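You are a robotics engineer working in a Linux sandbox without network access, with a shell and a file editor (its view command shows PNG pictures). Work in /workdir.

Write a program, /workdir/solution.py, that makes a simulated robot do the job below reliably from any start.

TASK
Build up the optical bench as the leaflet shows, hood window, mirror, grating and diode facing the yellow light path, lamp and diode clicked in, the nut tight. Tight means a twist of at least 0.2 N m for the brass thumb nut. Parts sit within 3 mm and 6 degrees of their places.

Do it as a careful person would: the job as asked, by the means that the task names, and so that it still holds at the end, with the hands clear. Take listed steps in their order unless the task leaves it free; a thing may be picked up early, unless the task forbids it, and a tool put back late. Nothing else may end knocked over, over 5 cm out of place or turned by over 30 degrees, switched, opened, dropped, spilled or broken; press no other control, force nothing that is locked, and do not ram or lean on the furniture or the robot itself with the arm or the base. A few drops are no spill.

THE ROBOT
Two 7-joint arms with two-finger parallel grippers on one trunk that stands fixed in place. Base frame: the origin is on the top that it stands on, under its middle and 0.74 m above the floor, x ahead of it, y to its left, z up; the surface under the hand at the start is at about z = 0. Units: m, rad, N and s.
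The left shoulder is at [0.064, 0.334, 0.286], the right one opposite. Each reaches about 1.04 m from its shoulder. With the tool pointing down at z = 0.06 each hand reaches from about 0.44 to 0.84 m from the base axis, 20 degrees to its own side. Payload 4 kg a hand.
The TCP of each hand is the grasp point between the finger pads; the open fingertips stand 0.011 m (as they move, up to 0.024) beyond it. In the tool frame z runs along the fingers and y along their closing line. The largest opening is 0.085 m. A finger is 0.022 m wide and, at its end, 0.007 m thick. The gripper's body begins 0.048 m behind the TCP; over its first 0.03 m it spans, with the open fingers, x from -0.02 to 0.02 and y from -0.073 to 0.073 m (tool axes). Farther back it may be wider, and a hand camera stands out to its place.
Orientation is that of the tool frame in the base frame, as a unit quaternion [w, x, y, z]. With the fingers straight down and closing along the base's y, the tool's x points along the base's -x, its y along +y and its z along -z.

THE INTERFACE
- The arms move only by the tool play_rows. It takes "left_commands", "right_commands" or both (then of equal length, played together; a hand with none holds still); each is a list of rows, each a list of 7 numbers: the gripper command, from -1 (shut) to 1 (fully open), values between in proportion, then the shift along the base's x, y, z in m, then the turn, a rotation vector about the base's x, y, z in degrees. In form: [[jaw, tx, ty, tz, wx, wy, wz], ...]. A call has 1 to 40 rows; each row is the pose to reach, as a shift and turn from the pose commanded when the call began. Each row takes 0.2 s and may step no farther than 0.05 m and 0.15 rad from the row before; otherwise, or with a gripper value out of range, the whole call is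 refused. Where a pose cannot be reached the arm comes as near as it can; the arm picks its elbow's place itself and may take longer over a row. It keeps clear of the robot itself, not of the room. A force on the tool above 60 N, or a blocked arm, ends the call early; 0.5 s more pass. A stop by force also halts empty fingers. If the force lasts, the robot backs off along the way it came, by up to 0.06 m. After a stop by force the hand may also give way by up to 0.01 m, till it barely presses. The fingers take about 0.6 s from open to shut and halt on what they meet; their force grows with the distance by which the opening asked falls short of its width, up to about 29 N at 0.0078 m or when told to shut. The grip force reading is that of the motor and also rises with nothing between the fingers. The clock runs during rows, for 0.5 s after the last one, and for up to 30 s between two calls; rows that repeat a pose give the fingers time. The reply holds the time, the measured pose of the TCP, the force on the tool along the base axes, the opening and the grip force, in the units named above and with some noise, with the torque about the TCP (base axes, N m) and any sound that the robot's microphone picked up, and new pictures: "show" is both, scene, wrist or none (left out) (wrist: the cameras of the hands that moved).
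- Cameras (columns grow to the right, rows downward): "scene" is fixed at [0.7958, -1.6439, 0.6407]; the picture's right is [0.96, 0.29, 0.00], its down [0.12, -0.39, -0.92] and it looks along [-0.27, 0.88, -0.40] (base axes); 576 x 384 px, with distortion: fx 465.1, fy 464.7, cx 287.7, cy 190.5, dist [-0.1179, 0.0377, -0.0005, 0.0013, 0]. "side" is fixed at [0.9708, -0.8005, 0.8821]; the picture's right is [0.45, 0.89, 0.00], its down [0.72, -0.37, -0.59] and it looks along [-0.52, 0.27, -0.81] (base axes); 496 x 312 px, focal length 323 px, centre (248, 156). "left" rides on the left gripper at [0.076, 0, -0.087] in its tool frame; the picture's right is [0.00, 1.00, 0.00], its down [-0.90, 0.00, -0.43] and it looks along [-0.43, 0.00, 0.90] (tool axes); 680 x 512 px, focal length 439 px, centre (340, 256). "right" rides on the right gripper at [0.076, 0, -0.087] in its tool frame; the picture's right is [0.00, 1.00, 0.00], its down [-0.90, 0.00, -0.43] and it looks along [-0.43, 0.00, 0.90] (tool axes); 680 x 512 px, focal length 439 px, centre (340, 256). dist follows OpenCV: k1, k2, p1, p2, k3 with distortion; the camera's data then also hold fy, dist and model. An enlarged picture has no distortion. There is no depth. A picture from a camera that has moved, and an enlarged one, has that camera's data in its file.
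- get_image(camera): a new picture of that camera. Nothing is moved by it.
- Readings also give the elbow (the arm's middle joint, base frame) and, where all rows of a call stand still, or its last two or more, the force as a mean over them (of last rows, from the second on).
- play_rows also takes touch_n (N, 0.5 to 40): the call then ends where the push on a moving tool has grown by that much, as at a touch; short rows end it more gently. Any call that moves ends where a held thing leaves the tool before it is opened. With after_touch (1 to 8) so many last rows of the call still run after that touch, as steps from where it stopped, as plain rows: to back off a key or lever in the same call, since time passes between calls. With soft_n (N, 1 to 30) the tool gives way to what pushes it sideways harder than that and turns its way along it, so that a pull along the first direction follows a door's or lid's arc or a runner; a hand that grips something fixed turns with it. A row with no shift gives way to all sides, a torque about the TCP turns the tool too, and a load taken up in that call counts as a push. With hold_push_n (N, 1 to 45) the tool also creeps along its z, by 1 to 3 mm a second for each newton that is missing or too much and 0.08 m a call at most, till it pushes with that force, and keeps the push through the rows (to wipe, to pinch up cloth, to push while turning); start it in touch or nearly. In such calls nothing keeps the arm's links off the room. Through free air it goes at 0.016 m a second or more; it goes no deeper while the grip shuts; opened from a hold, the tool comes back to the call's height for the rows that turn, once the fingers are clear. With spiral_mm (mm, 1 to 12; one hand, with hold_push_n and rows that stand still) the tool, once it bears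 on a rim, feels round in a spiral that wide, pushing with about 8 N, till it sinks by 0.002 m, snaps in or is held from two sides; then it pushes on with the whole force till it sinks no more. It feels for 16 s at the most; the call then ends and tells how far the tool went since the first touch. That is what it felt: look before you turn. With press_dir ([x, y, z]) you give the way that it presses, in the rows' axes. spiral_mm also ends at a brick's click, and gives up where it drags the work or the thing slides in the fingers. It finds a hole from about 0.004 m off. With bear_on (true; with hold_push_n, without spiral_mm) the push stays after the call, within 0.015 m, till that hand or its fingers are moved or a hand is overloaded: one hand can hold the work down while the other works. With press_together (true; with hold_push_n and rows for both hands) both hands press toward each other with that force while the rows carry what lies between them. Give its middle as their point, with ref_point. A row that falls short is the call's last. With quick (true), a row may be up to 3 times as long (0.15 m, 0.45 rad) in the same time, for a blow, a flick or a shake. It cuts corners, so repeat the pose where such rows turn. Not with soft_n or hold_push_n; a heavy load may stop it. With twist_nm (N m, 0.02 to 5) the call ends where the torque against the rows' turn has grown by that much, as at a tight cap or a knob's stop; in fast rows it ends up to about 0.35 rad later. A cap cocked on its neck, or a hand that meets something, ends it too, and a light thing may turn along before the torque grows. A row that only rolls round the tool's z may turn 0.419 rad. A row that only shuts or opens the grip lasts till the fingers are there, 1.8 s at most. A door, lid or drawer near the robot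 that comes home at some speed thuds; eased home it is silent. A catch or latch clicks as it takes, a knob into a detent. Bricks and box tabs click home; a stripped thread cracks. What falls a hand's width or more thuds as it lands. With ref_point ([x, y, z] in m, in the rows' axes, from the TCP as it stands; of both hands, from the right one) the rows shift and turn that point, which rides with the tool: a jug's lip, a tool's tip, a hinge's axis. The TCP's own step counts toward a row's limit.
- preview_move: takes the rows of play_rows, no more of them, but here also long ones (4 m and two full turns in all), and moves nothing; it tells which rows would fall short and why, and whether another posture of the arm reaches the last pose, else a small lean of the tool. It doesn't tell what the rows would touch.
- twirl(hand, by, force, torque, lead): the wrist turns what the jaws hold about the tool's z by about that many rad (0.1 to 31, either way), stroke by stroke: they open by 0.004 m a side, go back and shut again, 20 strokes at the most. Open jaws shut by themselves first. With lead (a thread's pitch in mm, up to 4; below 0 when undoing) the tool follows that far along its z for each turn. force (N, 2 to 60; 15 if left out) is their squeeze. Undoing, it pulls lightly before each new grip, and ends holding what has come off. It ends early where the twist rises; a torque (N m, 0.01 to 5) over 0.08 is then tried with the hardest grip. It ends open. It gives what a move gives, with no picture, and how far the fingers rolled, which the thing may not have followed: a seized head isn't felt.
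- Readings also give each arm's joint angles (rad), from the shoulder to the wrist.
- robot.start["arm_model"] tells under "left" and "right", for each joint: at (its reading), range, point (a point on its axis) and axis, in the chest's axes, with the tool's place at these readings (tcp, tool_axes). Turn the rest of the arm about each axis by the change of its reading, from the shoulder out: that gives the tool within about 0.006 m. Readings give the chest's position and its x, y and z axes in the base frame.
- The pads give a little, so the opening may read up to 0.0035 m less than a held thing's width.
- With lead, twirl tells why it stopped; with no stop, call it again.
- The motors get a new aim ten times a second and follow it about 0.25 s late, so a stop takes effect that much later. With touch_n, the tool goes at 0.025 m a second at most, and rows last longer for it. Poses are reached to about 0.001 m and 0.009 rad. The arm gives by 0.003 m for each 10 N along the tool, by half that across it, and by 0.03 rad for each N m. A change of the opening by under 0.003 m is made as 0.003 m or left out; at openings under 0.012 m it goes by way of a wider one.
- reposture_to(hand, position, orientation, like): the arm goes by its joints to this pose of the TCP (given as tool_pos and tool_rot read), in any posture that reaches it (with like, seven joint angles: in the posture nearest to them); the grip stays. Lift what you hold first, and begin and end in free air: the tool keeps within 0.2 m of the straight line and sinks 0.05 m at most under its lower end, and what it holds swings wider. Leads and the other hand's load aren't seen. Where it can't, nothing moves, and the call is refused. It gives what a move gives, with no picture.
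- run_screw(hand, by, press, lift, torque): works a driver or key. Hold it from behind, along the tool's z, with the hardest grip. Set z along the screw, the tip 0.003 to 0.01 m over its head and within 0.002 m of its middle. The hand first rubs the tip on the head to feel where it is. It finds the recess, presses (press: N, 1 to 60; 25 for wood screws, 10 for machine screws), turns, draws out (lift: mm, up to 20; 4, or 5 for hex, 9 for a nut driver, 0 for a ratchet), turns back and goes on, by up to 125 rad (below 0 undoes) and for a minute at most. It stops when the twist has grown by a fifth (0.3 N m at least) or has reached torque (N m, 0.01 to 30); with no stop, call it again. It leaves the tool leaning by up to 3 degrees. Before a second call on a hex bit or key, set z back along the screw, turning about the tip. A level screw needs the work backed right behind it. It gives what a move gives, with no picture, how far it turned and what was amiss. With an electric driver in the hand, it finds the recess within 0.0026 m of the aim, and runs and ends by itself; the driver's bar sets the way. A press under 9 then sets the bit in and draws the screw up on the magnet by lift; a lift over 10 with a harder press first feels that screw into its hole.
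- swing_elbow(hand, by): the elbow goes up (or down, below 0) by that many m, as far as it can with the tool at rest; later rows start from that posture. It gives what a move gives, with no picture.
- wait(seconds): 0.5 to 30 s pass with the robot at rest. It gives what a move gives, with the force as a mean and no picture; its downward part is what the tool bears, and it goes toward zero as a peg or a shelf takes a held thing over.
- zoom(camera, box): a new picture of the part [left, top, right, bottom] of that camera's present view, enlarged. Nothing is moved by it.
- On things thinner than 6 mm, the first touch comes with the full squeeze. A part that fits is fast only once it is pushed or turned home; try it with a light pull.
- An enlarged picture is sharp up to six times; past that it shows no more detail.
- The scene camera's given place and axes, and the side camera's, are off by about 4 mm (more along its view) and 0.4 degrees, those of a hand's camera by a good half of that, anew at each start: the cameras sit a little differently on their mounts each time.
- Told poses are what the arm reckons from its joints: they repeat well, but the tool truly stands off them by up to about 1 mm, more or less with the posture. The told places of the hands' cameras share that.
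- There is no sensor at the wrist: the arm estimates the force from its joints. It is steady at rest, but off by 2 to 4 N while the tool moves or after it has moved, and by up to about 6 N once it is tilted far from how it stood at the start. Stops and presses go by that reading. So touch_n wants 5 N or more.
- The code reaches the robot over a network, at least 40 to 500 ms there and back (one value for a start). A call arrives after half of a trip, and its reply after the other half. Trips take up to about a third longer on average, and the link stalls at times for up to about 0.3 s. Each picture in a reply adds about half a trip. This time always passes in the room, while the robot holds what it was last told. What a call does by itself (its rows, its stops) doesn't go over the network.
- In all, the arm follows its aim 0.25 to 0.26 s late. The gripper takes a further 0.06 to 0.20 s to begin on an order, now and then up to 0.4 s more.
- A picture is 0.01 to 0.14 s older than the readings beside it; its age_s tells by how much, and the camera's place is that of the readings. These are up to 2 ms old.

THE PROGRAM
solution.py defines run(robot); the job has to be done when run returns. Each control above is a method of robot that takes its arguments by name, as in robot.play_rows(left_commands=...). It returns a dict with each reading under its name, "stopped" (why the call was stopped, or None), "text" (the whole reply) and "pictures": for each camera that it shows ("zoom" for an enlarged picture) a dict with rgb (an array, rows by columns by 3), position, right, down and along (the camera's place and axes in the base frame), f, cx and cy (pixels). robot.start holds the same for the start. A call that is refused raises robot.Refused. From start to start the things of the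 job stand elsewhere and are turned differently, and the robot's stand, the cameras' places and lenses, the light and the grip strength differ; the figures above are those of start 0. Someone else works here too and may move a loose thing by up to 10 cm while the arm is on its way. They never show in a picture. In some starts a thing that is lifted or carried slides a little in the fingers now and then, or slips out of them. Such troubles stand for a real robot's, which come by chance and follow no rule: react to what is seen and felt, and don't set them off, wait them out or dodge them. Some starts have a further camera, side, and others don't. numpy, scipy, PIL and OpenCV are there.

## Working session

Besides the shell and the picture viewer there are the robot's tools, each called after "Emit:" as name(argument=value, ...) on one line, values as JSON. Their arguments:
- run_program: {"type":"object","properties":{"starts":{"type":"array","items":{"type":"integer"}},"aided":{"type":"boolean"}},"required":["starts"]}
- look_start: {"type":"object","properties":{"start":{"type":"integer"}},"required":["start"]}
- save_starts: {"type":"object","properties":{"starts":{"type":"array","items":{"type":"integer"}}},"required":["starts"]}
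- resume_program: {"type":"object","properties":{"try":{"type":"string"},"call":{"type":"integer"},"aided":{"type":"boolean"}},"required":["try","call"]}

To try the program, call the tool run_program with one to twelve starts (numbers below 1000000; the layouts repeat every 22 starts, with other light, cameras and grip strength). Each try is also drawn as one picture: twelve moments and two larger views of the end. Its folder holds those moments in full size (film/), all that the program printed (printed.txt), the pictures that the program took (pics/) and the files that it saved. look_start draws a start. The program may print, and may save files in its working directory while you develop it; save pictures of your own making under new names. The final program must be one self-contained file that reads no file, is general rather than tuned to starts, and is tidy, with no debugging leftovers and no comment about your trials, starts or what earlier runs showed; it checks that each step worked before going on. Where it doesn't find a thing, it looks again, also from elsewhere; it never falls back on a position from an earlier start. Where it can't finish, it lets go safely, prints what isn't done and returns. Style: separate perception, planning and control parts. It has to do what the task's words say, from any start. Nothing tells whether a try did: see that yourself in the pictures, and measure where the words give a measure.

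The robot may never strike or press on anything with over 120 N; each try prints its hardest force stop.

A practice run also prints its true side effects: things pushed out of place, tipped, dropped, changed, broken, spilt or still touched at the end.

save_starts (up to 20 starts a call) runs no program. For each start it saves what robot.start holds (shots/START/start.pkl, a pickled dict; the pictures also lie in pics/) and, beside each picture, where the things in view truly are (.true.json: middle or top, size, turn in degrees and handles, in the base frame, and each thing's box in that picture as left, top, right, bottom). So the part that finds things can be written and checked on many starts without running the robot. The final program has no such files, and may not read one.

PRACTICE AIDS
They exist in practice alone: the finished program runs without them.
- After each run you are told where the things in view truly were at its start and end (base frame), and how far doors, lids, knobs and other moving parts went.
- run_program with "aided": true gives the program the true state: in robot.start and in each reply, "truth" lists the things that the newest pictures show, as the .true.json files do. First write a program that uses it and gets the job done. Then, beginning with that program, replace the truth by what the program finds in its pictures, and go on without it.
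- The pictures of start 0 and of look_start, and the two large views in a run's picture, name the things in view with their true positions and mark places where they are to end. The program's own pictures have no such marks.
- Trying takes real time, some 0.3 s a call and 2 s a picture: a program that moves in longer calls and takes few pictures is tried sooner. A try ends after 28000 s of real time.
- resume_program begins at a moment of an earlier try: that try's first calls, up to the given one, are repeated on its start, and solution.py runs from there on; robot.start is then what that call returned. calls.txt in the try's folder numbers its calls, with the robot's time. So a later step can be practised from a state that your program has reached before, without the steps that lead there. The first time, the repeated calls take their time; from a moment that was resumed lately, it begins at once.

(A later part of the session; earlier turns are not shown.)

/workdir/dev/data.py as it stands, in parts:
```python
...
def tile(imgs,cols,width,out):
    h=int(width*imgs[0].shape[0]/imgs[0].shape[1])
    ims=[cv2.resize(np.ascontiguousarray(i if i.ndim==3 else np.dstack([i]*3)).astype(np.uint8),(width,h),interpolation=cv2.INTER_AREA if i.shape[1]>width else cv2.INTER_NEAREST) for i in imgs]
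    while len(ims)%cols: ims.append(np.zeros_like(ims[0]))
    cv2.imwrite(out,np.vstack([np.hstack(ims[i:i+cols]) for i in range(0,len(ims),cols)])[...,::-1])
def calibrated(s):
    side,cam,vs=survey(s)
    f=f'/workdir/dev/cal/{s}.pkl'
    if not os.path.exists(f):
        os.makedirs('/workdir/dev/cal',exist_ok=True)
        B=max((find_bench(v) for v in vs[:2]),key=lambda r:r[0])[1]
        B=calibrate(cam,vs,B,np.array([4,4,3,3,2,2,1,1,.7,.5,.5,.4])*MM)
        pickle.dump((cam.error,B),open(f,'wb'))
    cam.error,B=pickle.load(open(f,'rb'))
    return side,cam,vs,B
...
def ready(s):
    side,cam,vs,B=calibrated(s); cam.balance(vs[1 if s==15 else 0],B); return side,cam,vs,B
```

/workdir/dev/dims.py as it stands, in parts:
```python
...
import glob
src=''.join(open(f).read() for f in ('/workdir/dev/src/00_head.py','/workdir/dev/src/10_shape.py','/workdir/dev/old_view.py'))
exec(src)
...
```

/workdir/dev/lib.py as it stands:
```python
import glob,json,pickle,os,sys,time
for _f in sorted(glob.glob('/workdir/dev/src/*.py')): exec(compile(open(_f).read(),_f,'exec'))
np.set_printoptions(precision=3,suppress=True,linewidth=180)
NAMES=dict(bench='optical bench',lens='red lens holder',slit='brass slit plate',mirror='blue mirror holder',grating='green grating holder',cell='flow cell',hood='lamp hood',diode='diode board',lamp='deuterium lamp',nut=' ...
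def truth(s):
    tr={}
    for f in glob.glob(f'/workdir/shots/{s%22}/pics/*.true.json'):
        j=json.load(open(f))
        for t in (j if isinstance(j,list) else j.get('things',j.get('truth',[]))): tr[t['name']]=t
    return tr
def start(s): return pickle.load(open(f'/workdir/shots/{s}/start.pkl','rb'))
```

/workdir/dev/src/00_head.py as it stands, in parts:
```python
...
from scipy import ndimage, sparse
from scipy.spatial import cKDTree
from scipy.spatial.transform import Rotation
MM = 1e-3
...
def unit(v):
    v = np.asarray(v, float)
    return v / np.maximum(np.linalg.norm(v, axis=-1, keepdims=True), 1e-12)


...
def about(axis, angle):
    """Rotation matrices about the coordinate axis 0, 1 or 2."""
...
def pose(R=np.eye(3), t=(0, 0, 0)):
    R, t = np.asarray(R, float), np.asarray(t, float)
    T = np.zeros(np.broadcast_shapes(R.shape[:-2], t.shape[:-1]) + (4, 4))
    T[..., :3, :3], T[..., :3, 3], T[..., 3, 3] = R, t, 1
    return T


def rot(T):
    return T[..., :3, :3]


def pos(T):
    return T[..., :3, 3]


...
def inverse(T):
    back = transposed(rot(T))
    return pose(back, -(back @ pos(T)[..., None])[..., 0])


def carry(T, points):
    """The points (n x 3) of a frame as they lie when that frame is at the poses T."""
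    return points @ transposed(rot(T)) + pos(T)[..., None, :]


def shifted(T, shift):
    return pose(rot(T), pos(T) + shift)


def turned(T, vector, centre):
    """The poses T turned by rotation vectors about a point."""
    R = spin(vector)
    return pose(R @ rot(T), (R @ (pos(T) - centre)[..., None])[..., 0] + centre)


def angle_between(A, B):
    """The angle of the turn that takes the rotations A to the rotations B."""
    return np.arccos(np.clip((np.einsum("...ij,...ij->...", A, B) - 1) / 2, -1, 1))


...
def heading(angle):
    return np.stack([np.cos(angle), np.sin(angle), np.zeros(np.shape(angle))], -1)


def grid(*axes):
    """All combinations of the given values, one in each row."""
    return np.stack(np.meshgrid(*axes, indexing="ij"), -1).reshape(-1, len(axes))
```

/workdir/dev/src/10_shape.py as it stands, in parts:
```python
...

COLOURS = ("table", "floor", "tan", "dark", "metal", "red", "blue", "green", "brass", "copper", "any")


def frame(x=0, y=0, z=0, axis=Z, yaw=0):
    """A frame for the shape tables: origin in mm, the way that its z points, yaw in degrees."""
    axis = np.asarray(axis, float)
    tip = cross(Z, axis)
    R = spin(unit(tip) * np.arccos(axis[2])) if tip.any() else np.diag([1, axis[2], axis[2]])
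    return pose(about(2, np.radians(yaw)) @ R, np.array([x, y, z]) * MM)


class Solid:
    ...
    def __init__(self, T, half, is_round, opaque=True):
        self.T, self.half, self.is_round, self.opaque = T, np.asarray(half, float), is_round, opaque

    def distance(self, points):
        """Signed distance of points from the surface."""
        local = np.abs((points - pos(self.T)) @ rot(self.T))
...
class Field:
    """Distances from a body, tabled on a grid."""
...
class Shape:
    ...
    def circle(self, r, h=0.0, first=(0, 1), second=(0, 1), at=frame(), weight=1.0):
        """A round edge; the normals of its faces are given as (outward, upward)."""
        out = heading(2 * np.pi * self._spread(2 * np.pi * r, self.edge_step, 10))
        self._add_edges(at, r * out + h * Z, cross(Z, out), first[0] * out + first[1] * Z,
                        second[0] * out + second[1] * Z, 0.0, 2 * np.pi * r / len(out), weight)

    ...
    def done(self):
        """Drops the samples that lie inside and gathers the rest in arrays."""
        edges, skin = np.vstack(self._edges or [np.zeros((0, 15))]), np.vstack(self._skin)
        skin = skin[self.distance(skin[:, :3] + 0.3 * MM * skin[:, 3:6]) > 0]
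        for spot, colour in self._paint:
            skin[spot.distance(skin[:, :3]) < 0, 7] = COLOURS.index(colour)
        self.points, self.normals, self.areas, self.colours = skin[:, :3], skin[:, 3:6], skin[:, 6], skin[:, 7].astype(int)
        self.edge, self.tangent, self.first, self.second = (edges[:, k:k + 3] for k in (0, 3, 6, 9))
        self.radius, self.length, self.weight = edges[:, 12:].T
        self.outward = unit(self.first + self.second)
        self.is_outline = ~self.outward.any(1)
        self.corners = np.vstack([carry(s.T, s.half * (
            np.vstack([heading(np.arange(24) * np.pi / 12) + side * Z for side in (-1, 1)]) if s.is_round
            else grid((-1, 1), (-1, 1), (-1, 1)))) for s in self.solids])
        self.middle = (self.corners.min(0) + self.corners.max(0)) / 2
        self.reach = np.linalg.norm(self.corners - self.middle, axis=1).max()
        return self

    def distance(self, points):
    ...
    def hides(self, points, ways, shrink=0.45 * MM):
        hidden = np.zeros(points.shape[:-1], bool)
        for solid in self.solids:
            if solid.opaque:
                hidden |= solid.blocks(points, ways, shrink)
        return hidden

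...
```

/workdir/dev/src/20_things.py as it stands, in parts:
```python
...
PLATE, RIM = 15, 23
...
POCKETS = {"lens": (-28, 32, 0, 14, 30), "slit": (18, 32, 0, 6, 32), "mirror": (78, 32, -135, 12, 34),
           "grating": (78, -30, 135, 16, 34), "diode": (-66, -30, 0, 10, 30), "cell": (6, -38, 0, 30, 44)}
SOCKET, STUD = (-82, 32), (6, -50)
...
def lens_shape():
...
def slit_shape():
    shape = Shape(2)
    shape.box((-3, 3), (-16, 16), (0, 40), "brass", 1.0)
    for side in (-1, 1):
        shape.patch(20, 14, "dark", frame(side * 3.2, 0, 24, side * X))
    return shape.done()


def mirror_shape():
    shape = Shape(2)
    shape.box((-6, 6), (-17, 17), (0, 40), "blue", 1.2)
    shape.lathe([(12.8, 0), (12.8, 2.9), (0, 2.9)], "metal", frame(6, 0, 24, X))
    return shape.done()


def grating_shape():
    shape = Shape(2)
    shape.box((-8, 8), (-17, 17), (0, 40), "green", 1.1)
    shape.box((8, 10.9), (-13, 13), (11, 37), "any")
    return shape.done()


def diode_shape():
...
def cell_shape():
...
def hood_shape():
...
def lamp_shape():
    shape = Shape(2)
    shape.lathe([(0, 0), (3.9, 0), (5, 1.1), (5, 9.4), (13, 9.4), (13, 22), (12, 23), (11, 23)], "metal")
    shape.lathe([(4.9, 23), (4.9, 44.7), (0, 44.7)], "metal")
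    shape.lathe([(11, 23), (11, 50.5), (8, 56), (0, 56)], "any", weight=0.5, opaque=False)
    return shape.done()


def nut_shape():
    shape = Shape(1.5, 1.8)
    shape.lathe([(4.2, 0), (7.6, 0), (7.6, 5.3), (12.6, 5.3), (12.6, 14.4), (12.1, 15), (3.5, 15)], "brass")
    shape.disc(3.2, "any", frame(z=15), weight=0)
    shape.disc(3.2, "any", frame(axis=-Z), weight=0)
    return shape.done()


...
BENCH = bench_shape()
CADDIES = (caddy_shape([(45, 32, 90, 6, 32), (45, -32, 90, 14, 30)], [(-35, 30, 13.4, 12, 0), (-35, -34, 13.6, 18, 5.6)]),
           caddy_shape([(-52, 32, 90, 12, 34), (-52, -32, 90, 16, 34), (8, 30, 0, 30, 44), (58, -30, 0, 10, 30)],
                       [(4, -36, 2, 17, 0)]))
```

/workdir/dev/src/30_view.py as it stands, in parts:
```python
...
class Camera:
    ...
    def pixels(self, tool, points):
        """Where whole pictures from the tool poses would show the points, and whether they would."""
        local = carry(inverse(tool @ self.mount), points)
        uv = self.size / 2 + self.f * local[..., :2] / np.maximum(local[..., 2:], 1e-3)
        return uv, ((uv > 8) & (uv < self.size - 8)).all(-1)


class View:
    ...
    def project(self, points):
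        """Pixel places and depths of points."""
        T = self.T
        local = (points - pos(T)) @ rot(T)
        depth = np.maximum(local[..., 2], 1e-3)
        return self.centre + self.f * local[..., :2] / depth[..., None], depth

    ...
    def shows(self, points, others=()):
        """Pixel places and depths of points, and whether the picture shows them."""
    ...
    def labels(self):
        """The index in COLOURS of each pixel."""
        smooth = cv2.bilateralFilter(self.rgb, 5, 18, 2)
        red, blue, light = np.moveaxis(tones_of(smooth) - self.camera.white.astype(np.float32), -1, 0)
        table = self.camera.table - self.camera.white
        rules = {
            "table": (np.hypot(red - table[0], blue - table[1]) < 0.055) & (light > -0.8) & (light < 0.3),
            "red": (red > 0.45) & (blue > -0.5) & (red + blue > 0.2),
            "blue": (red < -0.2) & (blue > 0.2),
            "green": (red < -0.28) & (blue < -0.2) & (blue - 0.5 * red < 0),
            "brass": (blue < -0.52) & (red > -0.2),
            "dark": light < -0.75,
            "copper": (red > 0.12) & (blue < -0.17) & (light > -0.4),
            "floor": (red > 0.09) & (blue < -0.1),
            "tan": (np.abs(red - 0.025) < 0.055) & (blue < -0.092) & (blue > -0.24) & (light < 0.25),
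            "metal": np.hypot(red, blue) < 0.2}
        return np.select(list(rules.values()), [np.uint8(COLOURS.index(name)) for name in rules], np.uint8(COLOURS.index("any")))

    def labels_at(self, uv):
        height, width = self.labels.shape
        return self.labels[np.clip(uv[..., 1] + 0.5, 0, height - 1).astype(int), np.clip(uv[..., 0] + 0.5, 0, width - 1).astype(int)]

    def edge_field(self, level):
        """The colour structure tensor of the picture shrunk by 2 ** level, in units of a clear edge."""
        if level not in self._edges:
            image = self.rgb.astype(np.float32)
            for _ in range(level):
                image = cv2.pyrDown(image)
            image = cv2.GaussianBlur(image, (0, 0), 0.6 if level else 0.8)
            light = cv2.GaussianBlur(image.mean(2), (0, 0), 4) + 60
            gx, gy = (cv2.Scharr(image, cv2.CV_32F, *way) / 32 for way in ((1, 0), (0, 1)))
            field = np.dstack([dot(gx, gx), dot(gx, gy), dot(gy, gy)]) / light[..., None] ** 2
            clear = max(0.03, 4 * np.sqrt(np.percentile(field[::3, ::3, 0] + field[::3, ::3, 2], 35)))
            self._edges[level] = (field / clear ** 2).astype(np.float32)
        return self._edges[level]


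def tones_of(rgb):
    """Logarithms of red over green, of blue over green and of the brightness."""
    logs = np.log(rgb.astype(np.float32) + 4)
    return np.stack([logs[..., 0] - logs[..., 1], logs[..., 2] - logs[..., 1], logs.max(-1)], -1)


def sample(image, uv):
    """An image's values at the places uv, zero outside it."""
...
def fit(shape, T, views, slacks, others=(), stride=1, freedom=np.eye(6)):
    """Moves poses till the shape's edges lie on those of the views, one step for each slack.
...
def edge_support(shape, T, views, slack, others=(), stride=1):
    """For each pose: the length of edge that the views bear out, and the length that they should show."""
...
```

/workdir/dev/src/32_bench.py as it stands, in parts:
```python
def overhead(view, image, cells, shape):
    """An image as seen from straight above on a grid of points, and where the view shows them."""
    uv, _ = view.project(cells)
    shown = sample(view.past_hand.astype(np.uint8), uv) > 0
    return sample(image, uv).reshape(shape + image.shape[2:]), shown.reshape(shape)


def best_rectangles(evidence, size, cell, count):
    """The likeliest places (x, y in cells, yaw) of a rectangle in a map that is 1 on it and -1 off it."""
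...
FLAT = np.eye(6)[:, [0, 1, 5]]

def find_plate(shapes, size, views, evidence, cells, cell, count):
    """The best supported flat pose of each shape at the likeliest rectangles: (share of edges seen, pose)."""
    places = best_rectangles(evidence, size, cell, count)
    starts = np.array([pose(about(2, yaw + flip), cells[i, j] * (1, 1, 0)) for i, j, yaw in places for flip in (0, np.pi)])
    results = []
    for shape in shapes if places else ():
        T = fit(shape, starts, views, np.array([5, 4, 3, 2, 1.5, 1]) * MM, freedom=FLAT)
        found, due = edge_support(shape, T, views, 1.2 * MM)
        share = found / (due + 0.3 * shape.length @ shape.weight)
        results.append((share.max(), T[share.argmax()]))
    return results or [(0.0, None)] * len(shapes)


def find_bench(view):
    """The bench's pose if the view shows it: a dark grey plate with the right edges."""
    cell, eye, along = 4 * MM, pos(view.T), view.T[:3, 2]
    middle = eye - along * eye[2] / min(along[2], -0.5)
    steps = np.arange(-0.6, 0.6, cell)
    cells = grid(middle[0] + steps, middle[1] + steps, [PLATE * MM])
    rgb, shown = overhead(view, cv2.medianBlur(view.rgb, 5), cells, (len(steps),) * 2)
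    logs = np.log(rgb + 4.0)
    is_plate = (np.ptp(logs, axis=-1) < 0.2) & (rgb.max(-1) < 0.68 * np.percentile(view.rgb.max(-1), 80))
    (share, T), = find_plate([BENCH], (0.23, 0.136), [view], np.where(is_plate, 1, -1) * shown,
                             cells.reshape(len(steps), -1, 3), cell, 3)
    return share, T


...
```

View /tmp/a.png

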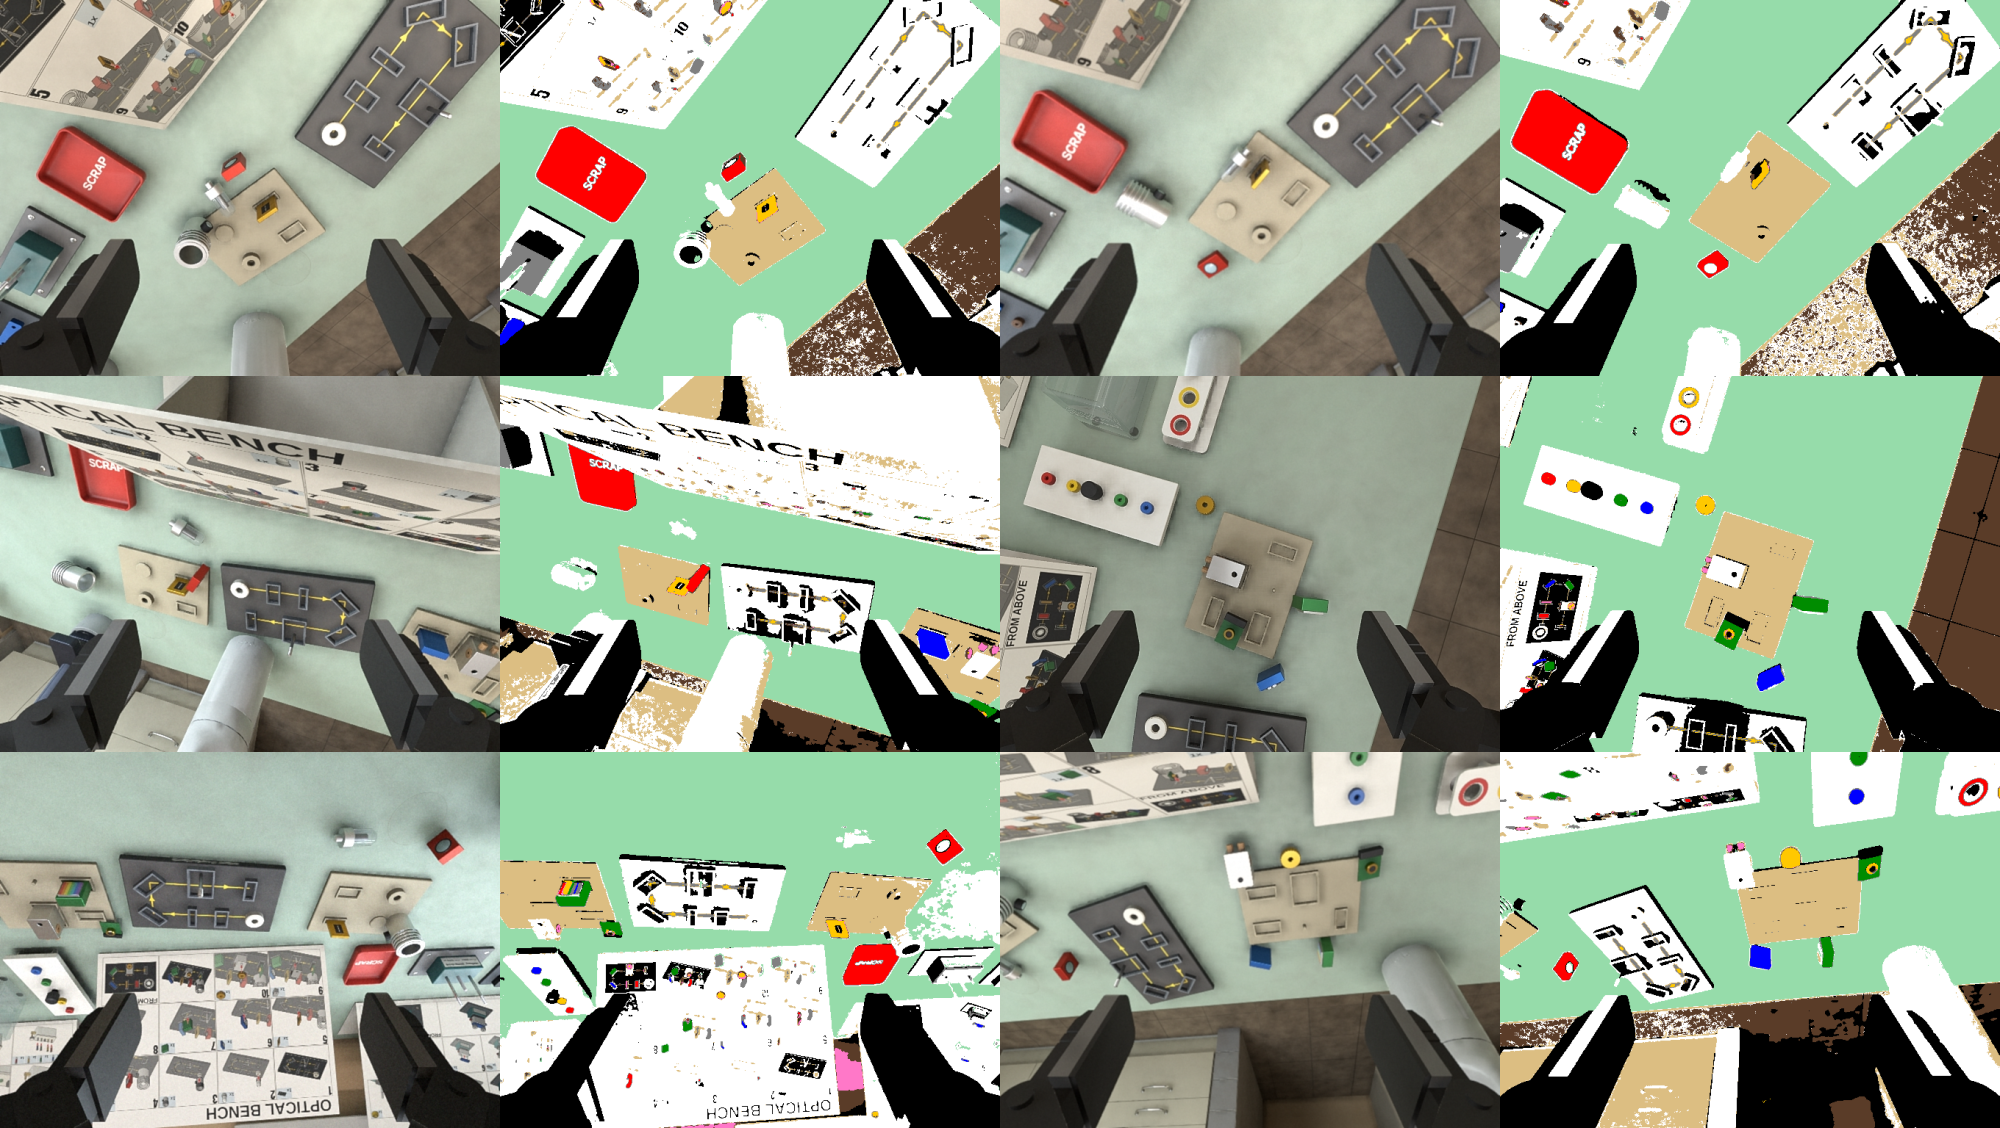

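```bash
cd /workdir && python3 - <<'E'
p='dev/src/10_shape.py'; s=open(p).read()
s=s.replace('''COLOURS = ("table", "floor", "tan", "dark", "metal", "red", "blue", "green", "brass", "copper", "any")
''','''LABELS = ("table", "floor", "tan", "dark", "grey", "red", "blue", "green", "brass", "copper", "other")
# How well each kind of surface goes with each label of a pixel.
SURFACES = {
    "tan":     (-1.0, -0.3, 1.0, -0.2, -0.3, -0.5, -0.5, -0.5, -0.5, -0.2, -0.2),
    "dark":    (-1.0, -0.2, -1.0, 1.0, 0.3, -0.5, -0.5, -0.5, -0.4, -0.3, 0.0),
    "metal":   (-0.6, -0.3, -0.6, 0.3, 0.8, -0.8, -0.8, -0.8, -0.8, -0.2, 0.0),
    "red":     (-1.0, -0.5, -1.0, -0.2, -0.4, 1.0, -0.5, -0.5, -0.4, 0.0, -0.1),
    "blue":    (-1.0, -0.5, -1.0, -0.2, -0.4, -0.5, 1.0, -0.5, -0.5, -0.5, -0.1),
    "green":   (-1.0, -0.5, -1.0, -0.2, -0.4, -0.5, -0.5, 1.0, -0.5, -0.5, -0.1),
    "brass":   (-1.0, -0.3, -0.8, -0.2, -0.4, -0.4, -0.5, -0.5, 1.0, 0.2, 0.0),
    "copper":  (-1.0, 0.8, 0.0, 0.0, -0.2, 0.5, -0.5, -0.5, 0.5, 2.0, 0.0),
    "glass":   (-0.1, 0.0, -0.1, 0.3, 0.4, -0.3, -0.3, -0.3, -0.3, 0.0, 0.2),
    "rainbow": (-0.5, 0.3, -0.3, 0.3, 0.3, 1.2, 1.2, 0.1, 1.2, 0.8, 0.8)}
COLOURS, AGREEMENT = tuple(SURFACES), np.array(list(SURFACES.values()), np.float32)
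''')
s=s.replace('''        self.reach = np.linalg.norm(self.corners - self.middle, axis=1).max()
''','''        self.reach = np.linalg.norm(self.corners - self.middle, axis=1).max()
        self.order = np.random.default_rng(0).permutation(len(skin))
''')
open(p,'w').write(s)
p='dev/src/20_things.py'; s=open(p).read()
s=s.replace('(11, 37), "any")','(11, 37), "rainbow")').replace('"any"','"glass"')
open(p,'w').write(s)
p='dev/src/30_view.py'; s=open(p).read()
a=s.index('        """The index in COLOURS'); b=s.index('    def labels_at')
s=s[:a]+'''        """The index in LABELS of each pixel."""
        smooth = cv2.bilateralFilter(self.rgb, 5, 18, 2)
        red, blue, light = np.moveaxis(tones_of(smooth) - self.camera.white.astype(np.float32), -1, 0)
        table = self.camera.table - self.camera.white
        tinted = np.hypot(red - table[0], blue - table[1]) < 0.055
        if (tinted & (light > -0.7)).mean() > 0.1:
            light = light - np.clip(np.percentile(light[::4, ::4][tinted[::4, ::4]], 60), -0.5, 0.3)
        rules = {
            "table": tinted & (light > -0.8) & (light < 0.35),
            "red": (red > 0.45) & (blue > -0.5) & (red + blue > 0.2),
            "blue": (red < -0.2) & (blue > 0.2),
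            "green": (red < -0.28) & (blue < -0.2) & (blue - 0.5 * red < 0),
            "brass": (blue < -0.52) & (red > -0.2),
            "floor": (red > 0.06) & (red - blue > 0.15) & (light < -0.45) & (light > -1.3),
            "dark": light < -0.75,
            "copper": (red > 0.12) & (blue < -0.17),
            "tan": (np.abs(red - 0.025) < 0.055) & (blue < -0.092) & (blue > -0.24) & (light < 0.25),
            "grey": np.hypot(red, blue) < 0.2}
        return np.select(list(rules.values()), [np.uint8(LABELS.index(name)) for name in rules], np.uint8(LABELS.index("other")))

    def share_of(self, names, blur=0.0):
        """A map of the share of pixels with these labels, blurred over so many pixels."""
        mask = np.isin(LABELS, names).astype(np.float32)[self.labels]
        return cv2.blur(cv2.blur(mask, (int(blur) | 1,) * 2), (int(blur) | 1,) * 2)

'''+s[b:]
open(p,'w').write(s)
E
cat > dev/src/22_parts.py <<'E'


class Part:
    """A part of the job: its shape, the labels that give it away, and its seat in the bench's frame."""

    def __init__(self, name, shape, labels, seat, entry, twins=1):
        self.name, self.shape, self.labels, self.seat, self.entry = name, shape, labels, seat, entry * MM
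        self.twins = pose(about(2, np.arange(twins) * 2 * np.pi / twins))
        self.is_round = twins > 2


def pocket_seat(name):
    x, y, yaw = POCKETS[name][:3]
    return frame(x, y, PLATE, yaw=yaw)


METAL = ("grey", "dark", "copper", "floor")
PARTS = {part.name: part for part in (
    Part("lamp", lamp_shape(), METAL, frame(*SOCKET, PLATE + 0.6), 10, 24),
    Part("hood", hood_shape(), METAL, frame(*SOCKET, PLATE), 56),
    Part("lens", lens_shape(), ("red",), pocket_seat("lens"), 8, 2),
    Part("slit", slit_shape(), ("brass",), pocket_seat("slit"), 8, 2),
    Part("mirror", mirror_shape(), ("blue",), pocket_seat("mirror"), 8),
    Part("grating", grating_shape(), ("green",), pocket_seat("grating"), 8),
    Part("diode", diode_shape(), ("green",), pocket_seat("diode"), 8),
    Part("cell", cell_shape(), METAL, pocket_seat("cell"), 47),
    Part("nut", nut_shape(), ("brass",), frame(*STUD, 49), 13, 24))}
E
cat > dev/src/34_search.py <<'E'


GROUND = ("table", "tan")


def find_caddies(views, centre):
    """The caddies that the views show near a place, as (shape, pose)."""
    cell, steps = 4 * MM, np.arange(-0.6, 0.6, 4 * MM)
    cells = grid(centre[0] + steps, centre[1] + steps, [8 * MM])
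    votes, seen = np.zeros((2, len(steps), len(steps)))
    for view in views:
        tone, shown = overhead(view, view.share_of(("tan",)) - view.share_of(("table",)), cells, votes.shape)
        votes, seen = votes + tone * shown, seen + np.abs(tone) * shown
    places = best_rectangles(votes / (seen + 0.5), (0.17, 0.13), cell, 3)
    found = []
    for i, j, yaw in places:
        place = np.array([centre[0] + steps[i], centre[1] + steps[j], 0])
        share, shape, T = max((fit_flat(shape, [(place, yaw)], best_views(views, place, 0.1)) for shape in CADDIES),
                              key=lambda result: result[0])
        if share > 0.15:
            found.append((shape, T))
    return found


def best_views(views, place, reach, count=4):
    """Sharp views from different sides that show the place, with some bare ground round it."""
    ring = place + reach * np.vstack([heading(np.arange(24) * np.pi / 12) * r for r in (0.7, 1.1, 1.5)])
    worth = np.zeros(len(views))
    for k, view in enumerate(views):
        uv, depth, shown = view.shows(np.vstack([place, ring]))
        bare = np.isin(view.labels_at(uv[shown]), [LABELS.index(name) for name in GROUND])
        if shown[0]:
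            worth[k] = min(bare.mean() + 0.02, 0.4) * np.sqrt(shown.mean() * min(view.f / depth[0], 2500))
    ways, chosen = unit([pos(view.T) - place for view in views]), []
    floor = 0.12 * worth.max(initial=0)
    while len(chosen) < count and worth.max(initial=0) > floor:
        chosen.append(worth.argmax())
        worth *= np.minimum(1, 0.3 + 1.5 * np.linalg.norm(ways - ways[chosen[-1]], axis=1))
        worth[chosen[-1]] = 0
    return [views[k] for k in chosen]


def likely_places(labels, views, centre, span, known, count):
    """Places near a centre where the views agree on a small thing with these labels, the likeliest first."""
    steps = np.arange(-span, span, 6 * MM)
    cells = grid(centre[0] + steps, centre[1] + steps, np.array([8, 16, 24, 34, 46]) * MM)
    votes, seen = np.zeros((2, len(cells)))
    for view in views:
        uv, depth = view.project(cells)
        scale = view.f / view.project(centre)[1]
        ground = np.maximum(view.share_of(GROUND), view.outline([thing for thing in known if thing[0] is BENCH]))
        own = view.share_of(labels) * (1 - view.outline([thing for thing in known if thing[0] not in CADDIES]))
        near, far = (int(size * MM * scale) | 1 for size in (14, 80))
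        openness = np.clip(2.5 * cv2.blur(ground, (far, far)) - 0.4, 0, 1) * view.past_hand
        votes += sample(openness * cv2.blur(own - 0.6 * view.share_of(GROUND), (near, near)), uv)
        seen += sample(np.maximum(openness, 0.3 * view.past_hand).astype(np.float32), uv)
    score = (votes / (seen + 1)).reshape(len(steps), len(steps), -1)
    smooth = ndimage.gaussian_filter(np.maximum(score, 0), 0.8)
    peaks = np.flatnonzero((smooth == ndimage.maximum_filter(smooth, (5, 5, 9))) & (smooth > 0.05))
    return cells[peaks[np.argsort(-smooth.ravel()[peaks])[:count]]]


def colour_match(shape, T, views, others=(), samples=None):
    """How well the views' labels go with the shape at each pose; 1 if they all do.

    With a number of samples it is a quick guess, which takes no account of what is hidden.
    """
    pick = shape.order[:samples or 500]
    points, normals, areas = shape.points[pick], shape.normals[pick], shape.areas[pick]
    world, total = carry(T, points), np.zeros(len(T))
    for view in views:
        way = unit(carry(inverse(T), pos(view.T)[None]) - shape.middle)[:, 0]
        facing = way @ normals.T
        owner, index = np.nonzero(facing > 0)
        if samples:
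            uv, shown = view.project(world[owner, index])[0], True
        else:
            uv, _, shown = view.shows(world[owner, index], others)
            shown[shown] = ~shape.hides(points[index[shown]], way[owner[shown]])
        agreement = AGREEMENT[shape.colours[pick][index], view.labels_at(uv)]
        total += np.bincount(owner, shown * agreement * areas[index] * facing[owner, index], len(T))
    return total / (len(views) * areas.sum() / 4)


def merit(shape, T, views, others=(), slack=0.8 * MM):
    """How well the views bear out the shape at each pose, by its edges and by its colours."""
    found, due = edge_support(shape, T, views, slack, others)
    usual = 0.4 * len(views) * shape.length @ shape.weight
    return 1.5 * (found - 0.15 * due) / (0.5 * due + 0.5 * usual) + 0.5 * colour_match(shape, T, views, others)


def lowest(shape, T):
    return (rot(T)[..., 2, :] @ shape.corners.T).min(-1) + T[..., 2, 3]


def distinct(part, T, count, angle):
    """The first few of the poses that differ from each other by more than an angle or a few millimetres."""
    centres, kept = carry(T, part.shape.middle[None])[:, 0], []
    for k in range(len(T)):
        apart = angle_between(rot(T[kept])[:, None], rot(T[k] @ part.twins)).min(1)
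        if not ((apart < angle) & (np.linalg.norm(centres[kept] - centres[k], axis=1) < angle * 0.02)).any():
            kept.append(k)
            if len(kept) == count:
                break
    return T[kept]


FLIPS = pose(Rotation.create_group("O").as_matrix())


def turned_over(part, T):
    """The poses that a part could be mistaken for: quarter turns about its own middle or axis."""
    spins = pose(about(2, np.arange(12) * np.pi / 6)) if part.name == "hood" else FLIPS[:0]
    middle = part.shape.middle * (Z if part.name == "hood" else 1)
    turns = np.concatenate([FLIPS, spins, spins @ pose(about(0, np.pi))])
    return T @ pose(t=middle) @ turns @ pose(t=-middle)


def refine(part, T, views, others, slacks=(2.5, 1.5, 1)):
    """Fits the poses to the views; returns them and their merits, the best first."""
    T = fit(part.shape, T, views, np.array(slacks) * MM, others)
    worth = merit(part.shape, T, views, others) - 40 * np.maximum(-lowest(part.shape, T) - 1.5 * MM, 0)
    order = np.argsort(-worth)
    return T[order], worth[order]


def search(part, place, views, others, spread=6 * MM):
    """Poses of a part that lies near a place, and their merits, the best first."""
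    shape, rng, count = part.shape, np.random.default_rng(1), 120 if part.is_round else 500
    R = Rotation.random(count, rng).as_matrix()
    R[::2] = about(2, rng.uniform(0, 2 * np.pi, count // 2)) @ rot(FLIPS[rng.integers(24, size=count // 2)])
    T = pose(R, place + rng.normal(0, spread, (count, 3)) - R @ shape.middle)

    def worth_of(T):
        low = lowest(shape, T)
        return colour_match(shape, T, views, samples=110) - 25 * (np.maximum(-low, 0) + np.maximum(low - 0.012, 0))

    worth = worth_of(T)
    for step in np.geomspace(7 * MM, 1.5 * MM, 14):
        centres = carry(T, shape.middle[None])[:, 0]
        trial = shifted(turned(T, rng.normal(0, 18 * step, (count, 3)), centres), rng.normal(0, 0.7 * step, (count, 3)))
        trial_worth = worth_of(trial)
        better = trial_worth > worth
        T[better], worth[better] = trial[better], trial_worth[better]
    T = distinct(part, T[np.argsort(-worth)], 14 if part.is_round else 36, 0.35)
    T, worth = refine(part, fit(shape, T, views, np.array([4, 3]) * MM, stride=2), views, ())
    T = distinct(part, np.concatenate([T[:3], turned_over(part, T[0])]), 50, 0.15)
    T, worth = refine(part, T, views, ())
    return refine(part, distinct(part, T, 5, 0.15), views, others, (1.5, 1, 0.7))
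E
python3 - <<'E'
p='/workdir/dev/src/32_bench.py'; s=open(p).read()
a=s.index('def find_plate'); b=s.index('def find_bench')
s=s[:a]+'''def fit_flat(shape, places, views):
    """Fits a plate at places (middle, yaw), either way round: the share of its edges that is seen, it, its pose."""
    T = np.array([pose(about(2, yaw + flip), middle * (1, 1, 0)) for middle, yaw in places for flip in (0, np.pi)])
    T = fit(shape, T, views, np.array([5, 4, 3, 2, 1.5, 1]) * MM, freedom=FLAT)
    found, due = edge_support(shape, T, views, 1.2 * MM)
    share = found / (due + 0.3 * shape.length @ shape.weight)
    return share.max(), shape, T[share.argmax()]


'''+s[b:]
a=s.index('    (share, T), = find_plate'); b=s.index('def calibrate')
s=s[:a]+'''    places = best_rectangles(np.where(is_plate, 1, -1) * shown, (0.23, 0.136), cell, 3)
    if not places:
        return 0.0, None
    return fit_flat(BENCH, [(cells[i * len(steps) + j], yaw) for i, j, yaw in places], [view])[::2]


'''+s[b:]
open(p,'w').write(s)
p='/workdir/dev/src/30_view.py'; s=open(p).read()
s=s.replace('''    def edge_field(self, level):''','''    def outline(self, things):
        """A map that is 1 where things, given as (shape, pose), would show."""
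        mask = np.zeros(self.rgb.shape[:2], np.uint8)
        for shape, T in things:
            for solid in shape.solids:
                uv, depth = self.project(carry(T, solid.corners))
                if depth.min() > 0.01:
                    cv2.fillConvexPoly(mask, cv2.convexHull(uv.round().astype(np.int32)), 1)
        return mask.astype(np.float32)

    def edge_field(self, level):''')
open(p,'w').write(s)
p='/workdir/dev/src/10_shape.py'; s=open(p).read()
s=s.replace('''        self.T, self.half, self.is_round, self.opaque = T, np.asarray(half, float), is_round, opaque
''','''        self.T, self.half, self.is_round, self.opaque = T, np.asarray(half, float), is_round, opaque
        rim = heading(np.arange(24) * np.pi / 12)
        self.corners = carry(T, self.half * (np.vstack([rim - Z, rim + Z]) if is_round else grid(*[(-1, 1)] * 3)))
''')
a=s.index('        self.corners = np.vstack([carry(s.T'); b=s.index('        self.middle = ')
s=s[:a]+'''        corners = np.vstack([solid.corners for solid in self.solids])
        self.corners = corners[ConvexHull(corners).vertices]
'''+s[b:]
open(p,'w').write(s)
p='/workdir/dev/src/00_head.py'; s=open(p).read()
s=s.replace('import cKDTree','import ConvexHull')
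open(p,'w').write(s)
E
cat > /tmp/t5.py <<'E'
exec(open('/workdir/dev/data.py').read())
for s in map(int,sys.argv[1:]):
    side,cam,vs,B=ready(s); tr=truth(s); t=time.time()
    cad=find_caddies(vs,pos(B)); known=[(BENCH,B)]+cad
    print(s,'caddies',[(CADDIES.index(a),pos(T)[:2].round(3).tolist()) for a,T in cad],[t_['centre'][:2] for k,t_ in tr.items() if 'caddy' in k],'%.1fs'%(time.time()-t))
    for name in ('lens','mirror','grating','diode','slit','nut','cell','hood','lamp'):
        part=PARTS[name]; t=time.time(); c=np.array(tr[NAMES[name]]['centre'])
        pl=likely_places(part.labels,vs,pos(B),.55,known,12); d=np.linalg.norm(pl-c,axis=1); k=d.argmin(); t1=time.time()-t
        views=best_views(vs,pl[k],.04)
        T,w=search(part,pl[k],views,known)
        e=np.linalg.norm(carry(T[0],part.shape.middle[None])[0]-c)
        tilt=np.degrees(np.arccos(T[0,2,2]))
        bad=e>.003 or abs(tilt-tr[NAMES[name]]['tilt'])>6
        print('  %-8s seed %d/%d %4.1f views %d err %4.1f tilt %3.0f/%3d'%(name,k,len(pl),d[k]*1e3,len(views),e*1e3,tilt,tr[NAMES[name]]['tilt']),w.round(2),'%.1f %.1fs'%(t1,time.time()-t),'BAD' if bad else '')
        known.append((part.shape,T[0]))
E
export OMP_NUM_THREADS=1 OPENBLAS_NUM_THREADS=1; python3 /tmp/t5.py 0 1 2 > /tmp/o1 & python3 /tmp/t5.py 3 4 15 > /tmp/o2; wait; cat /tmp/o1 /tmp/o2
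```

```text
0 caddies [(0, [0.306, -0.332]), (1, [0.665, -0.685]), (0, [0.455, -0.537])] [[0.306, -0.332]] 1.5s
  lens     seed 5/8  4.3 views 4 err  1.0 tilt   1/  0 [ 1.09  0.9   0.65  0.59 -0.01] 0.2 0.5s 
  mirror   seed 0/3 18.4 views 4 err  1.3 tilt   0/  0 [0.95 0.75 0.69 0.68 0.67] 0.2 0.5s 
  grating  seed 0/3 18.1 views 4 err  1.5 tilt   1/  0 [1.01 0.9  0.8  0.78 0.73] 0.2 0.6s 
  diode    seed 0/2 12.9 views 4 err  1.9 tilt  85/ 86 [1.24 1.04 0.5  0.45 0.4 ] 0.2 0.6s 
  slit     seed 1/2  6.0 views 4 err  1.0 tilt   1/  0 [ 0.83  0.74  0.41  0.36 -0.12] 0.2 0.5s 
  nut      seed 0/1  2.5 views 4 err  1.9 tilt   9/ 11 [1.28 0.78 0.43 0.37 0.37] 0.2 0.4s 
  cell     seed 3/12 71.7 views 4 err 80.8 tilt  96/  0 [0.42 0.41 0.39 0.35 0.32] 0.2 0.6s BAD
  hood     seed 7/12  8.9 views 4 err  1.5 tilt   3/  0 [0.39 0.34 0.29 0.29 0.29] 0.2 1.4s 
  lamp     seed 7/12 201.7 views 4 err 211.5 tilt  83/ 94 [0.28 0.28 0.24 0.24 0.17] 0.2 0.5s BAD
1 caddies [(0, [0.366, -0.419]), (1, [0.713, -0.741])] [[0.366, -0.419]] 1.1s
  lens     seed 4/7  5.6 views 4 err  0.7 tilt   1/  0 [ 1.04  0.89  0.56  0.51 -0.05] 0.1 0.5s 
  mirror   seed 0/2  4.7 views 4 err  0.8 tilt  90/ 90 [1.44 1.44 0.79 0.68 0.65] 0.1 0.5s 
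  grating  seed 0/3 14.1 views 4 err  0.4 tilt   1/  0 [1.24 1.01 0.96 0.89 0.78] 0.1 0.6s 
  diode    seed 0/2 13.8 views 4 err  0.9 tilt  89/ 90 [1.3  1.13 0.51 0.48 0.33] 0.1 0.5s 
  slit     seed 1/4  6.7 views 4 err  0.9 tilt   1/  0 [1.01 0.79 0.32 0.3  0.16] 0.1 0.5s 
  nut      seed 0/3  0.9 views 4 err  1.2 tilt   0/  0 [1.36 0.78 0.75 0.61 0.54] 0.1 0.4s 
  cell     seed 3/12  9.0 views 3 err  1.1 tilt   0/  0 [0.78 0.6  0.5  0.23 0.2 ] 0.1 0.5s 
  hood     seed 5/12 19.7 views 4 err  9.1 tilt  84/ 86 [0.38 0.37 0.35 0.33 0.32] 0.1 1.3s BAD
  lamp     seed 8/12  4.3 views 4 err  0.4 tilt  94/ 94 [ 0.61  0.36  0.12 -0.03 -0.29] 0.1 0.4s 
2 caddies [(0, [0.351, -0.419]), (1, [0.712, -0.765]), (0, [0.504, -0.555])] [[0.351, -0.42], [0.713, -0.765]] 1.3s
  lens     seed 2/7 18.0 views 4 err  0.5 tilt   1/  0 [ 0.94  0.75  0.52  0.47 -0.04] 0.1 0.5s 
  mirror   seed 0/4  4.3 views 4 err  0.9 tilt   1/  0 [0.94 0.83 0.75 0.74 0.58] 0.1 0.5s 
  grating  seed 0/3 12.3 views 4 err  0.6 tilt  16/ 16 [1.06 0.95 0.69 0.66 0.6 ] 0.1 0.5s 
  diode    seed 0/2  8.9 views 4 err  0.9 tilt 110/110 [1.04 0.86 0.27 0.22 0.15] 0.1 0.5s 
  slit     seed 1/2  6.5 views 4 err  0.5 tilt   1/  0 [ 0.86  0.78  0.49  0.48 -0.02] 0.1 0.5s 
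  nut      seed 0/1  4.0 views 4 err  2.5 tilt  53/ 52 [0.69 0.54 0.47 0.34 0.21] 0.1 0.3s 
  cell     seed 3/12 84.5 views 4 err 91.2 tilt 107/ 14 [0.39 0.35 0.31 0.3  0.28] 0.1 0.6s BAD
  hood     seed 6/12 19.0 views 4 err  0.7 tilt  87/ 86 [0.49 0.42 0.37 0.36 0.3 ] 0.1 1.3s 
  lamp     seed 1/12 113.8 views 4 err 121.5 tilt 102/ 94 [0.25 0.21 0.19 0.14 0.14] 0.1 0.4s BAD
3 caddies [(0, [0.27, -0.35]), (1, [0.658, -0.695])] [[0.27, -0.351]] 1.2s
  lens     seed 4/7 14.3 views 4 err  0.1 tilt   0/  0 [ 1.14  0.91  0.58  0.5  -0.02] 0.1 0.5s 
  mirror   seed 0/2 14.2 views 4 err  0.4 tilt   1/  0 [1.   0.86 0.84 0.77 0.69] 0.1 0.5s 
  grating  seed 0/5 18.4 views 4 err  0.8 tilt   1/  0 [1.12 0.95 0.76 0.76 0.68] 0.1 0.5s 
  diode    seed 0/4 14.7 views 4 err  0.9 tilt  97/ 96 [1.49 1.09 0.4  0.37 0.35] 0.1 0.5s 
  slit     seed 1/2  5.9 views 4 err  0.4 tilt   1/  0 [0.96 0.82 0.46 0.46 0.23] 0.1 0.5s 
  nut      seed 0/1  0.6 views 4 err  0.3 tilt 175/180 [0.94 0.89 0.68 0.39 0.36] 0.1 0.4s 
  cell     seed 11/12  9.4 views 4 err  0.3 tilt   1/  0 [0.73 0.64 0.28 0.22 0.22] 0.1 0.6s 
  hood     seed 8/12 10.4 views 4 err  1.0 tilt   1/  0 [0.47 0.46 0.39 0.37 0.37] 0.1 1.3s 
  lamp     seed 8/12 10.8 views 4 err  0.5 tilt  80/ 79 [ 0.57  0.2   0.17  0.15 -0.11] 0.1 0.4s 
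4 caddies [(0, [0.283, -0.385]), (1, [0.598, -0.722]), (0, [0.459, -0.526])] [[0.599, -0.723], [0.283, -0.385]] 1.3s
  lens     seed 1/8 18.4 views 4 err  0.6 tilt   0/  0 [ 1.02  0.8   0.53  0.45 -0.  ] 0.1 0.5s 
  mirror   seed 0/2 15.8 views 4 err  0.8 tilt   1/  0 [0.91 0.77 0.73 0.65 0.53] 0.1 0.5s 
  grating  seed 0/4 18.1 views 4 err  0.6 tilt   1/  0 [0.95 0.76 0.74 0.64 0.59] 0.1 0.5s 
  diode    seed 0/3 10.9 views 4 err  0.6 tilt  97/ 96 [0.85 0.76 0.33 0.3  0.13] 0.1 0.5s 
  slit     seed 1/4  6.2 views 4 err  0.7 tilt   2/  0 [0.83 0.75 0.44 0.43 0.09] 0.1 0.5s 
  nut      seed 0/3  1.1 views 4 err  0.9 tilt   2/  0 [1.23 0.78 0.5  0.32 0.32] 0.1 0.4s 
  cell     seed 3/12 21.1 views 4 err  0.9 tilt   1/  0 [0.81 0.61 0.36 0.31 0.31] 0.1 0.6s 
  hood     seed 10/12 18.3 views 3 err  0.7 tilt 179/180 [0.54 0.48 0.44 0.43 0.41] 0.1 1.0s 
  lamp     seed 6/12 13.6 views 4 err  1.0 tilt  91/ 94 [0.5  0.21 0.19 0.02 0.01] 0.1 0.4s 
15 caddies [(1, [0.178, -0.639]), (0, [0.173, -0.161]), (1, [0.437, -0.537])] [[0.178, -0.64], [0.173, -0.161]] 1.3s
  lens     seed 2/10 18.3 views 4 err  1.2 tilt   1/  0 [1.02 0.8  0.64 0.42 0.06] 0.1 0.5s 
  mirror   seed 0/2 18.1 views 4 err  0.5 tilt   2/  0 [0.79 0.65 0.65 0.64 0.55] 0.1 0.5s 
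  grating  seed 0/2  4.0 views 4 err  1.2 tilt  91/ 90 [1.32 1.31 0.77 0.64 0.56] 0.1 0.5s 
  diode    seed 0/1 12.1 views 4 err  0.7 tilt  97/ 96 [1.43 1.08 0.43 0.41 0.36] 0.1 0.6s 
  slit     seed 1/3  6.3 views 4 err  0.9 tilt   0/  0 [0.92 0.79 0.54 0.48 0.14] 0.1 0.5s 
  nut      seed 0/2  3.3 views 4 err  0.6 tilt  47/ 51 [1.03 0.65 0.48 0.38 0.24] 0.1 0.4s 
  cell     seed 0/12 21.6 views 4 err  2.7 tilt   9/  0 [0.68 0.56 0.56 0.52 0.33] 0.1 0.6s BAD
  hood     seed 3/12 23.9 views 4 err  1.0 tilt  99/100 [0.54 0.52 0.52 0.48 0.46] 0.1 1.4s 
  lamp     seed 4/12 78.0 views 4 err 80.2 tilt  92/ 94 [0.24 0.19 0.17 0.16 0.1 ] 0.1 0.4s BAD
```

```bash
cd /workdir && cat > dev/src/36_space.py <<'E'


class Relief:
    """The heights of whatever else stands round the bench: the space that no view has seen through."""

    CELL, SPAN, TOP = 8 * MM, 0.66, 0.288

    def __init__(self, centre):
        steps = np.arange(-self.SPAN, self.SPAN, self.CELL)
        self.axes = (centre[0] + steps, centre[1] + steps, np.arange(self.CELL / 2, self.TOP, self.CELL))
        self.solid = np.ones([len(axis) for axis in self.axes], bool)
        self.on_table = np.zeros(self.solid.shape[:2], bool)
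        self.origin = np.array([axis[0] for axis in self.axes])

    def carve(self, view, known):
        """Clears the space through which a view sees the bare table, the floor or a known thing."""
        edges = view.edge_field(0)
        plain = (edges[..., 0] + edges[..., 2] < 0.5) & view.past_hand
        table = (view.labels == LABELS.index("table")) & plain
        rim = np.ones((2 * int(1.5 + view.f / 250) + 1,) * 2)
        explained = cv2.dilate(view.outline([thing for thing in known if thing[0] is not BENCH]), rim) > 0
        bench = [thing for thing in known if thing[0] is BENCH]
        pale = cv2.morphologyEx((view.light > -0.3).astype(np.uint8), cv2.MORPH_OPEN, np.ones((int(view.f / 11),) * 2))
        explained |= (cv2.dilate(view.outline(bench), rim) > 0) & (pale == 0)
        clear = (table | explained & view.past_hand).astype(np.uint8)
        room = cv2.distanceTransform(np.pad(cv2.medianBlur(clear, 3), 1), cv2.DIST_L2, 3)[1:-1, 1:-1]
        index = np.nonzero(self.solid)
        uv, depth = view.project(self.origin + self.CELL * np.column_stack(index))
        self.solid[index] = sample(room, uv) < 0.55 * self.CELL * view.f / depth
        uv, depth = view.project(grid(*self.axes[:2], [0.0]))
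        self.solid[..., 0] &= (sample(view.share_of(("floor",), 15) * view.past_hand, uv) < 0.7).reshape(self.on_table.shape)
        self.on_table |= (sample(cv2.erode(table.astype(np.uint8), rim), uv) > 0).reshape(self.on_table.shape)
        self.__dict__.pop("heights", None)
        self.__dict__.pop("field", None)

    @functools.cached_property
    def heights(self):
        """The tops of the uncleared space, as far as it could stand on the table."""
        layer = self.solid[..., 0]
        heights = layer * self.CELL
        for k in range(1, self.solid.shape[2]):
            layer = self.solid[..., k] & (ndimage.binary_dilation(layer, np.ones((3, 3))) if k % 2 else layer)
            heights[layer] = (k + 1) * self.CELL
        return heights

    @functools.cached_property
    def field(self):
        levels = np.arange(self.CELL / 2, self.TOP + 0.1, self.CELL)
        gaps = ndimage.distance_transform_edt(levels > self.heights[..., None])
        return Field((gaps - 0.5) * self.CELL, self.origin, self.CELL)
E
python3 - <<'E'
p='/workdir/dev/src/30_view.py'; s=open(p).read()
s=s.replace('''        rules = {
            "table"''','''        self.light = light.astype(np.float16)
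        rules = {
            "table"''')
open(p,'w').write(s)
E
cat > /tmp/t6.py <<'E'
exec(open('/workdir/dev/data.py').read())
o=[]
for s in map(int,sys.argv[1:]):
    side,cam,vs,B=ready(s); tr=truth(s); t=time.time()
    cad=find_caddies(vs,pos(B))[:2]; known=[(BENCH,B)]+cad
    for name in ('lens','mirror','grating','diode','slit','nut'):
        part=PARTS[name]; c=np.array(tr[NAMES[name]]['centre'])
        T,w=search(part,c,best_views(vs,c,.04),known); known.append((part.shape,T[0]))
    t=time.time(); R=Relief(pos(B))
    for v in vs: R.carve(v,known)
    h=R.heights; t1=time.time(); R.field; print(t1-t,time.time()-t1)
    im=cv2.applyColorMap((np.sqrt(h/.29)*255).astype(np.uint8),cv2.COLORMAP_TURBO)[...,::-1]; im[h==0]=(40,40,40); im[(h==0)&R.on_table]=(90,90,90)
    im=cv2.resize(im,None,fx=4,fy=4,interpolation=0)
    for k,n in NAMES.items():
        c=(np.array(tr[n]['centre'])-R.origin)/R.CELL*4+2; cv2.circle(im,(int(c[1]),int(c[0])),2,(255,255,255),-1); cv2.putText(im,k,(int(c[1])+4,int(c[0])),0,.35,(255,255,255))
    o.append(im)
tile(o,3,660,'/tmp/a.png')
E
python3 /tmp/t6.py 0 2 4 8 15 16
```

```text
0.6947412490844727 0.06326413154602051
0.5348677635192871 0.05888700485229492
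0.5502030849456787 0.06095290184020996
0.5265202522277832 0.05954170227050781
0.5508875846862793 0.06345319747924805
0.5094919204711914 0.058069705963134766
```

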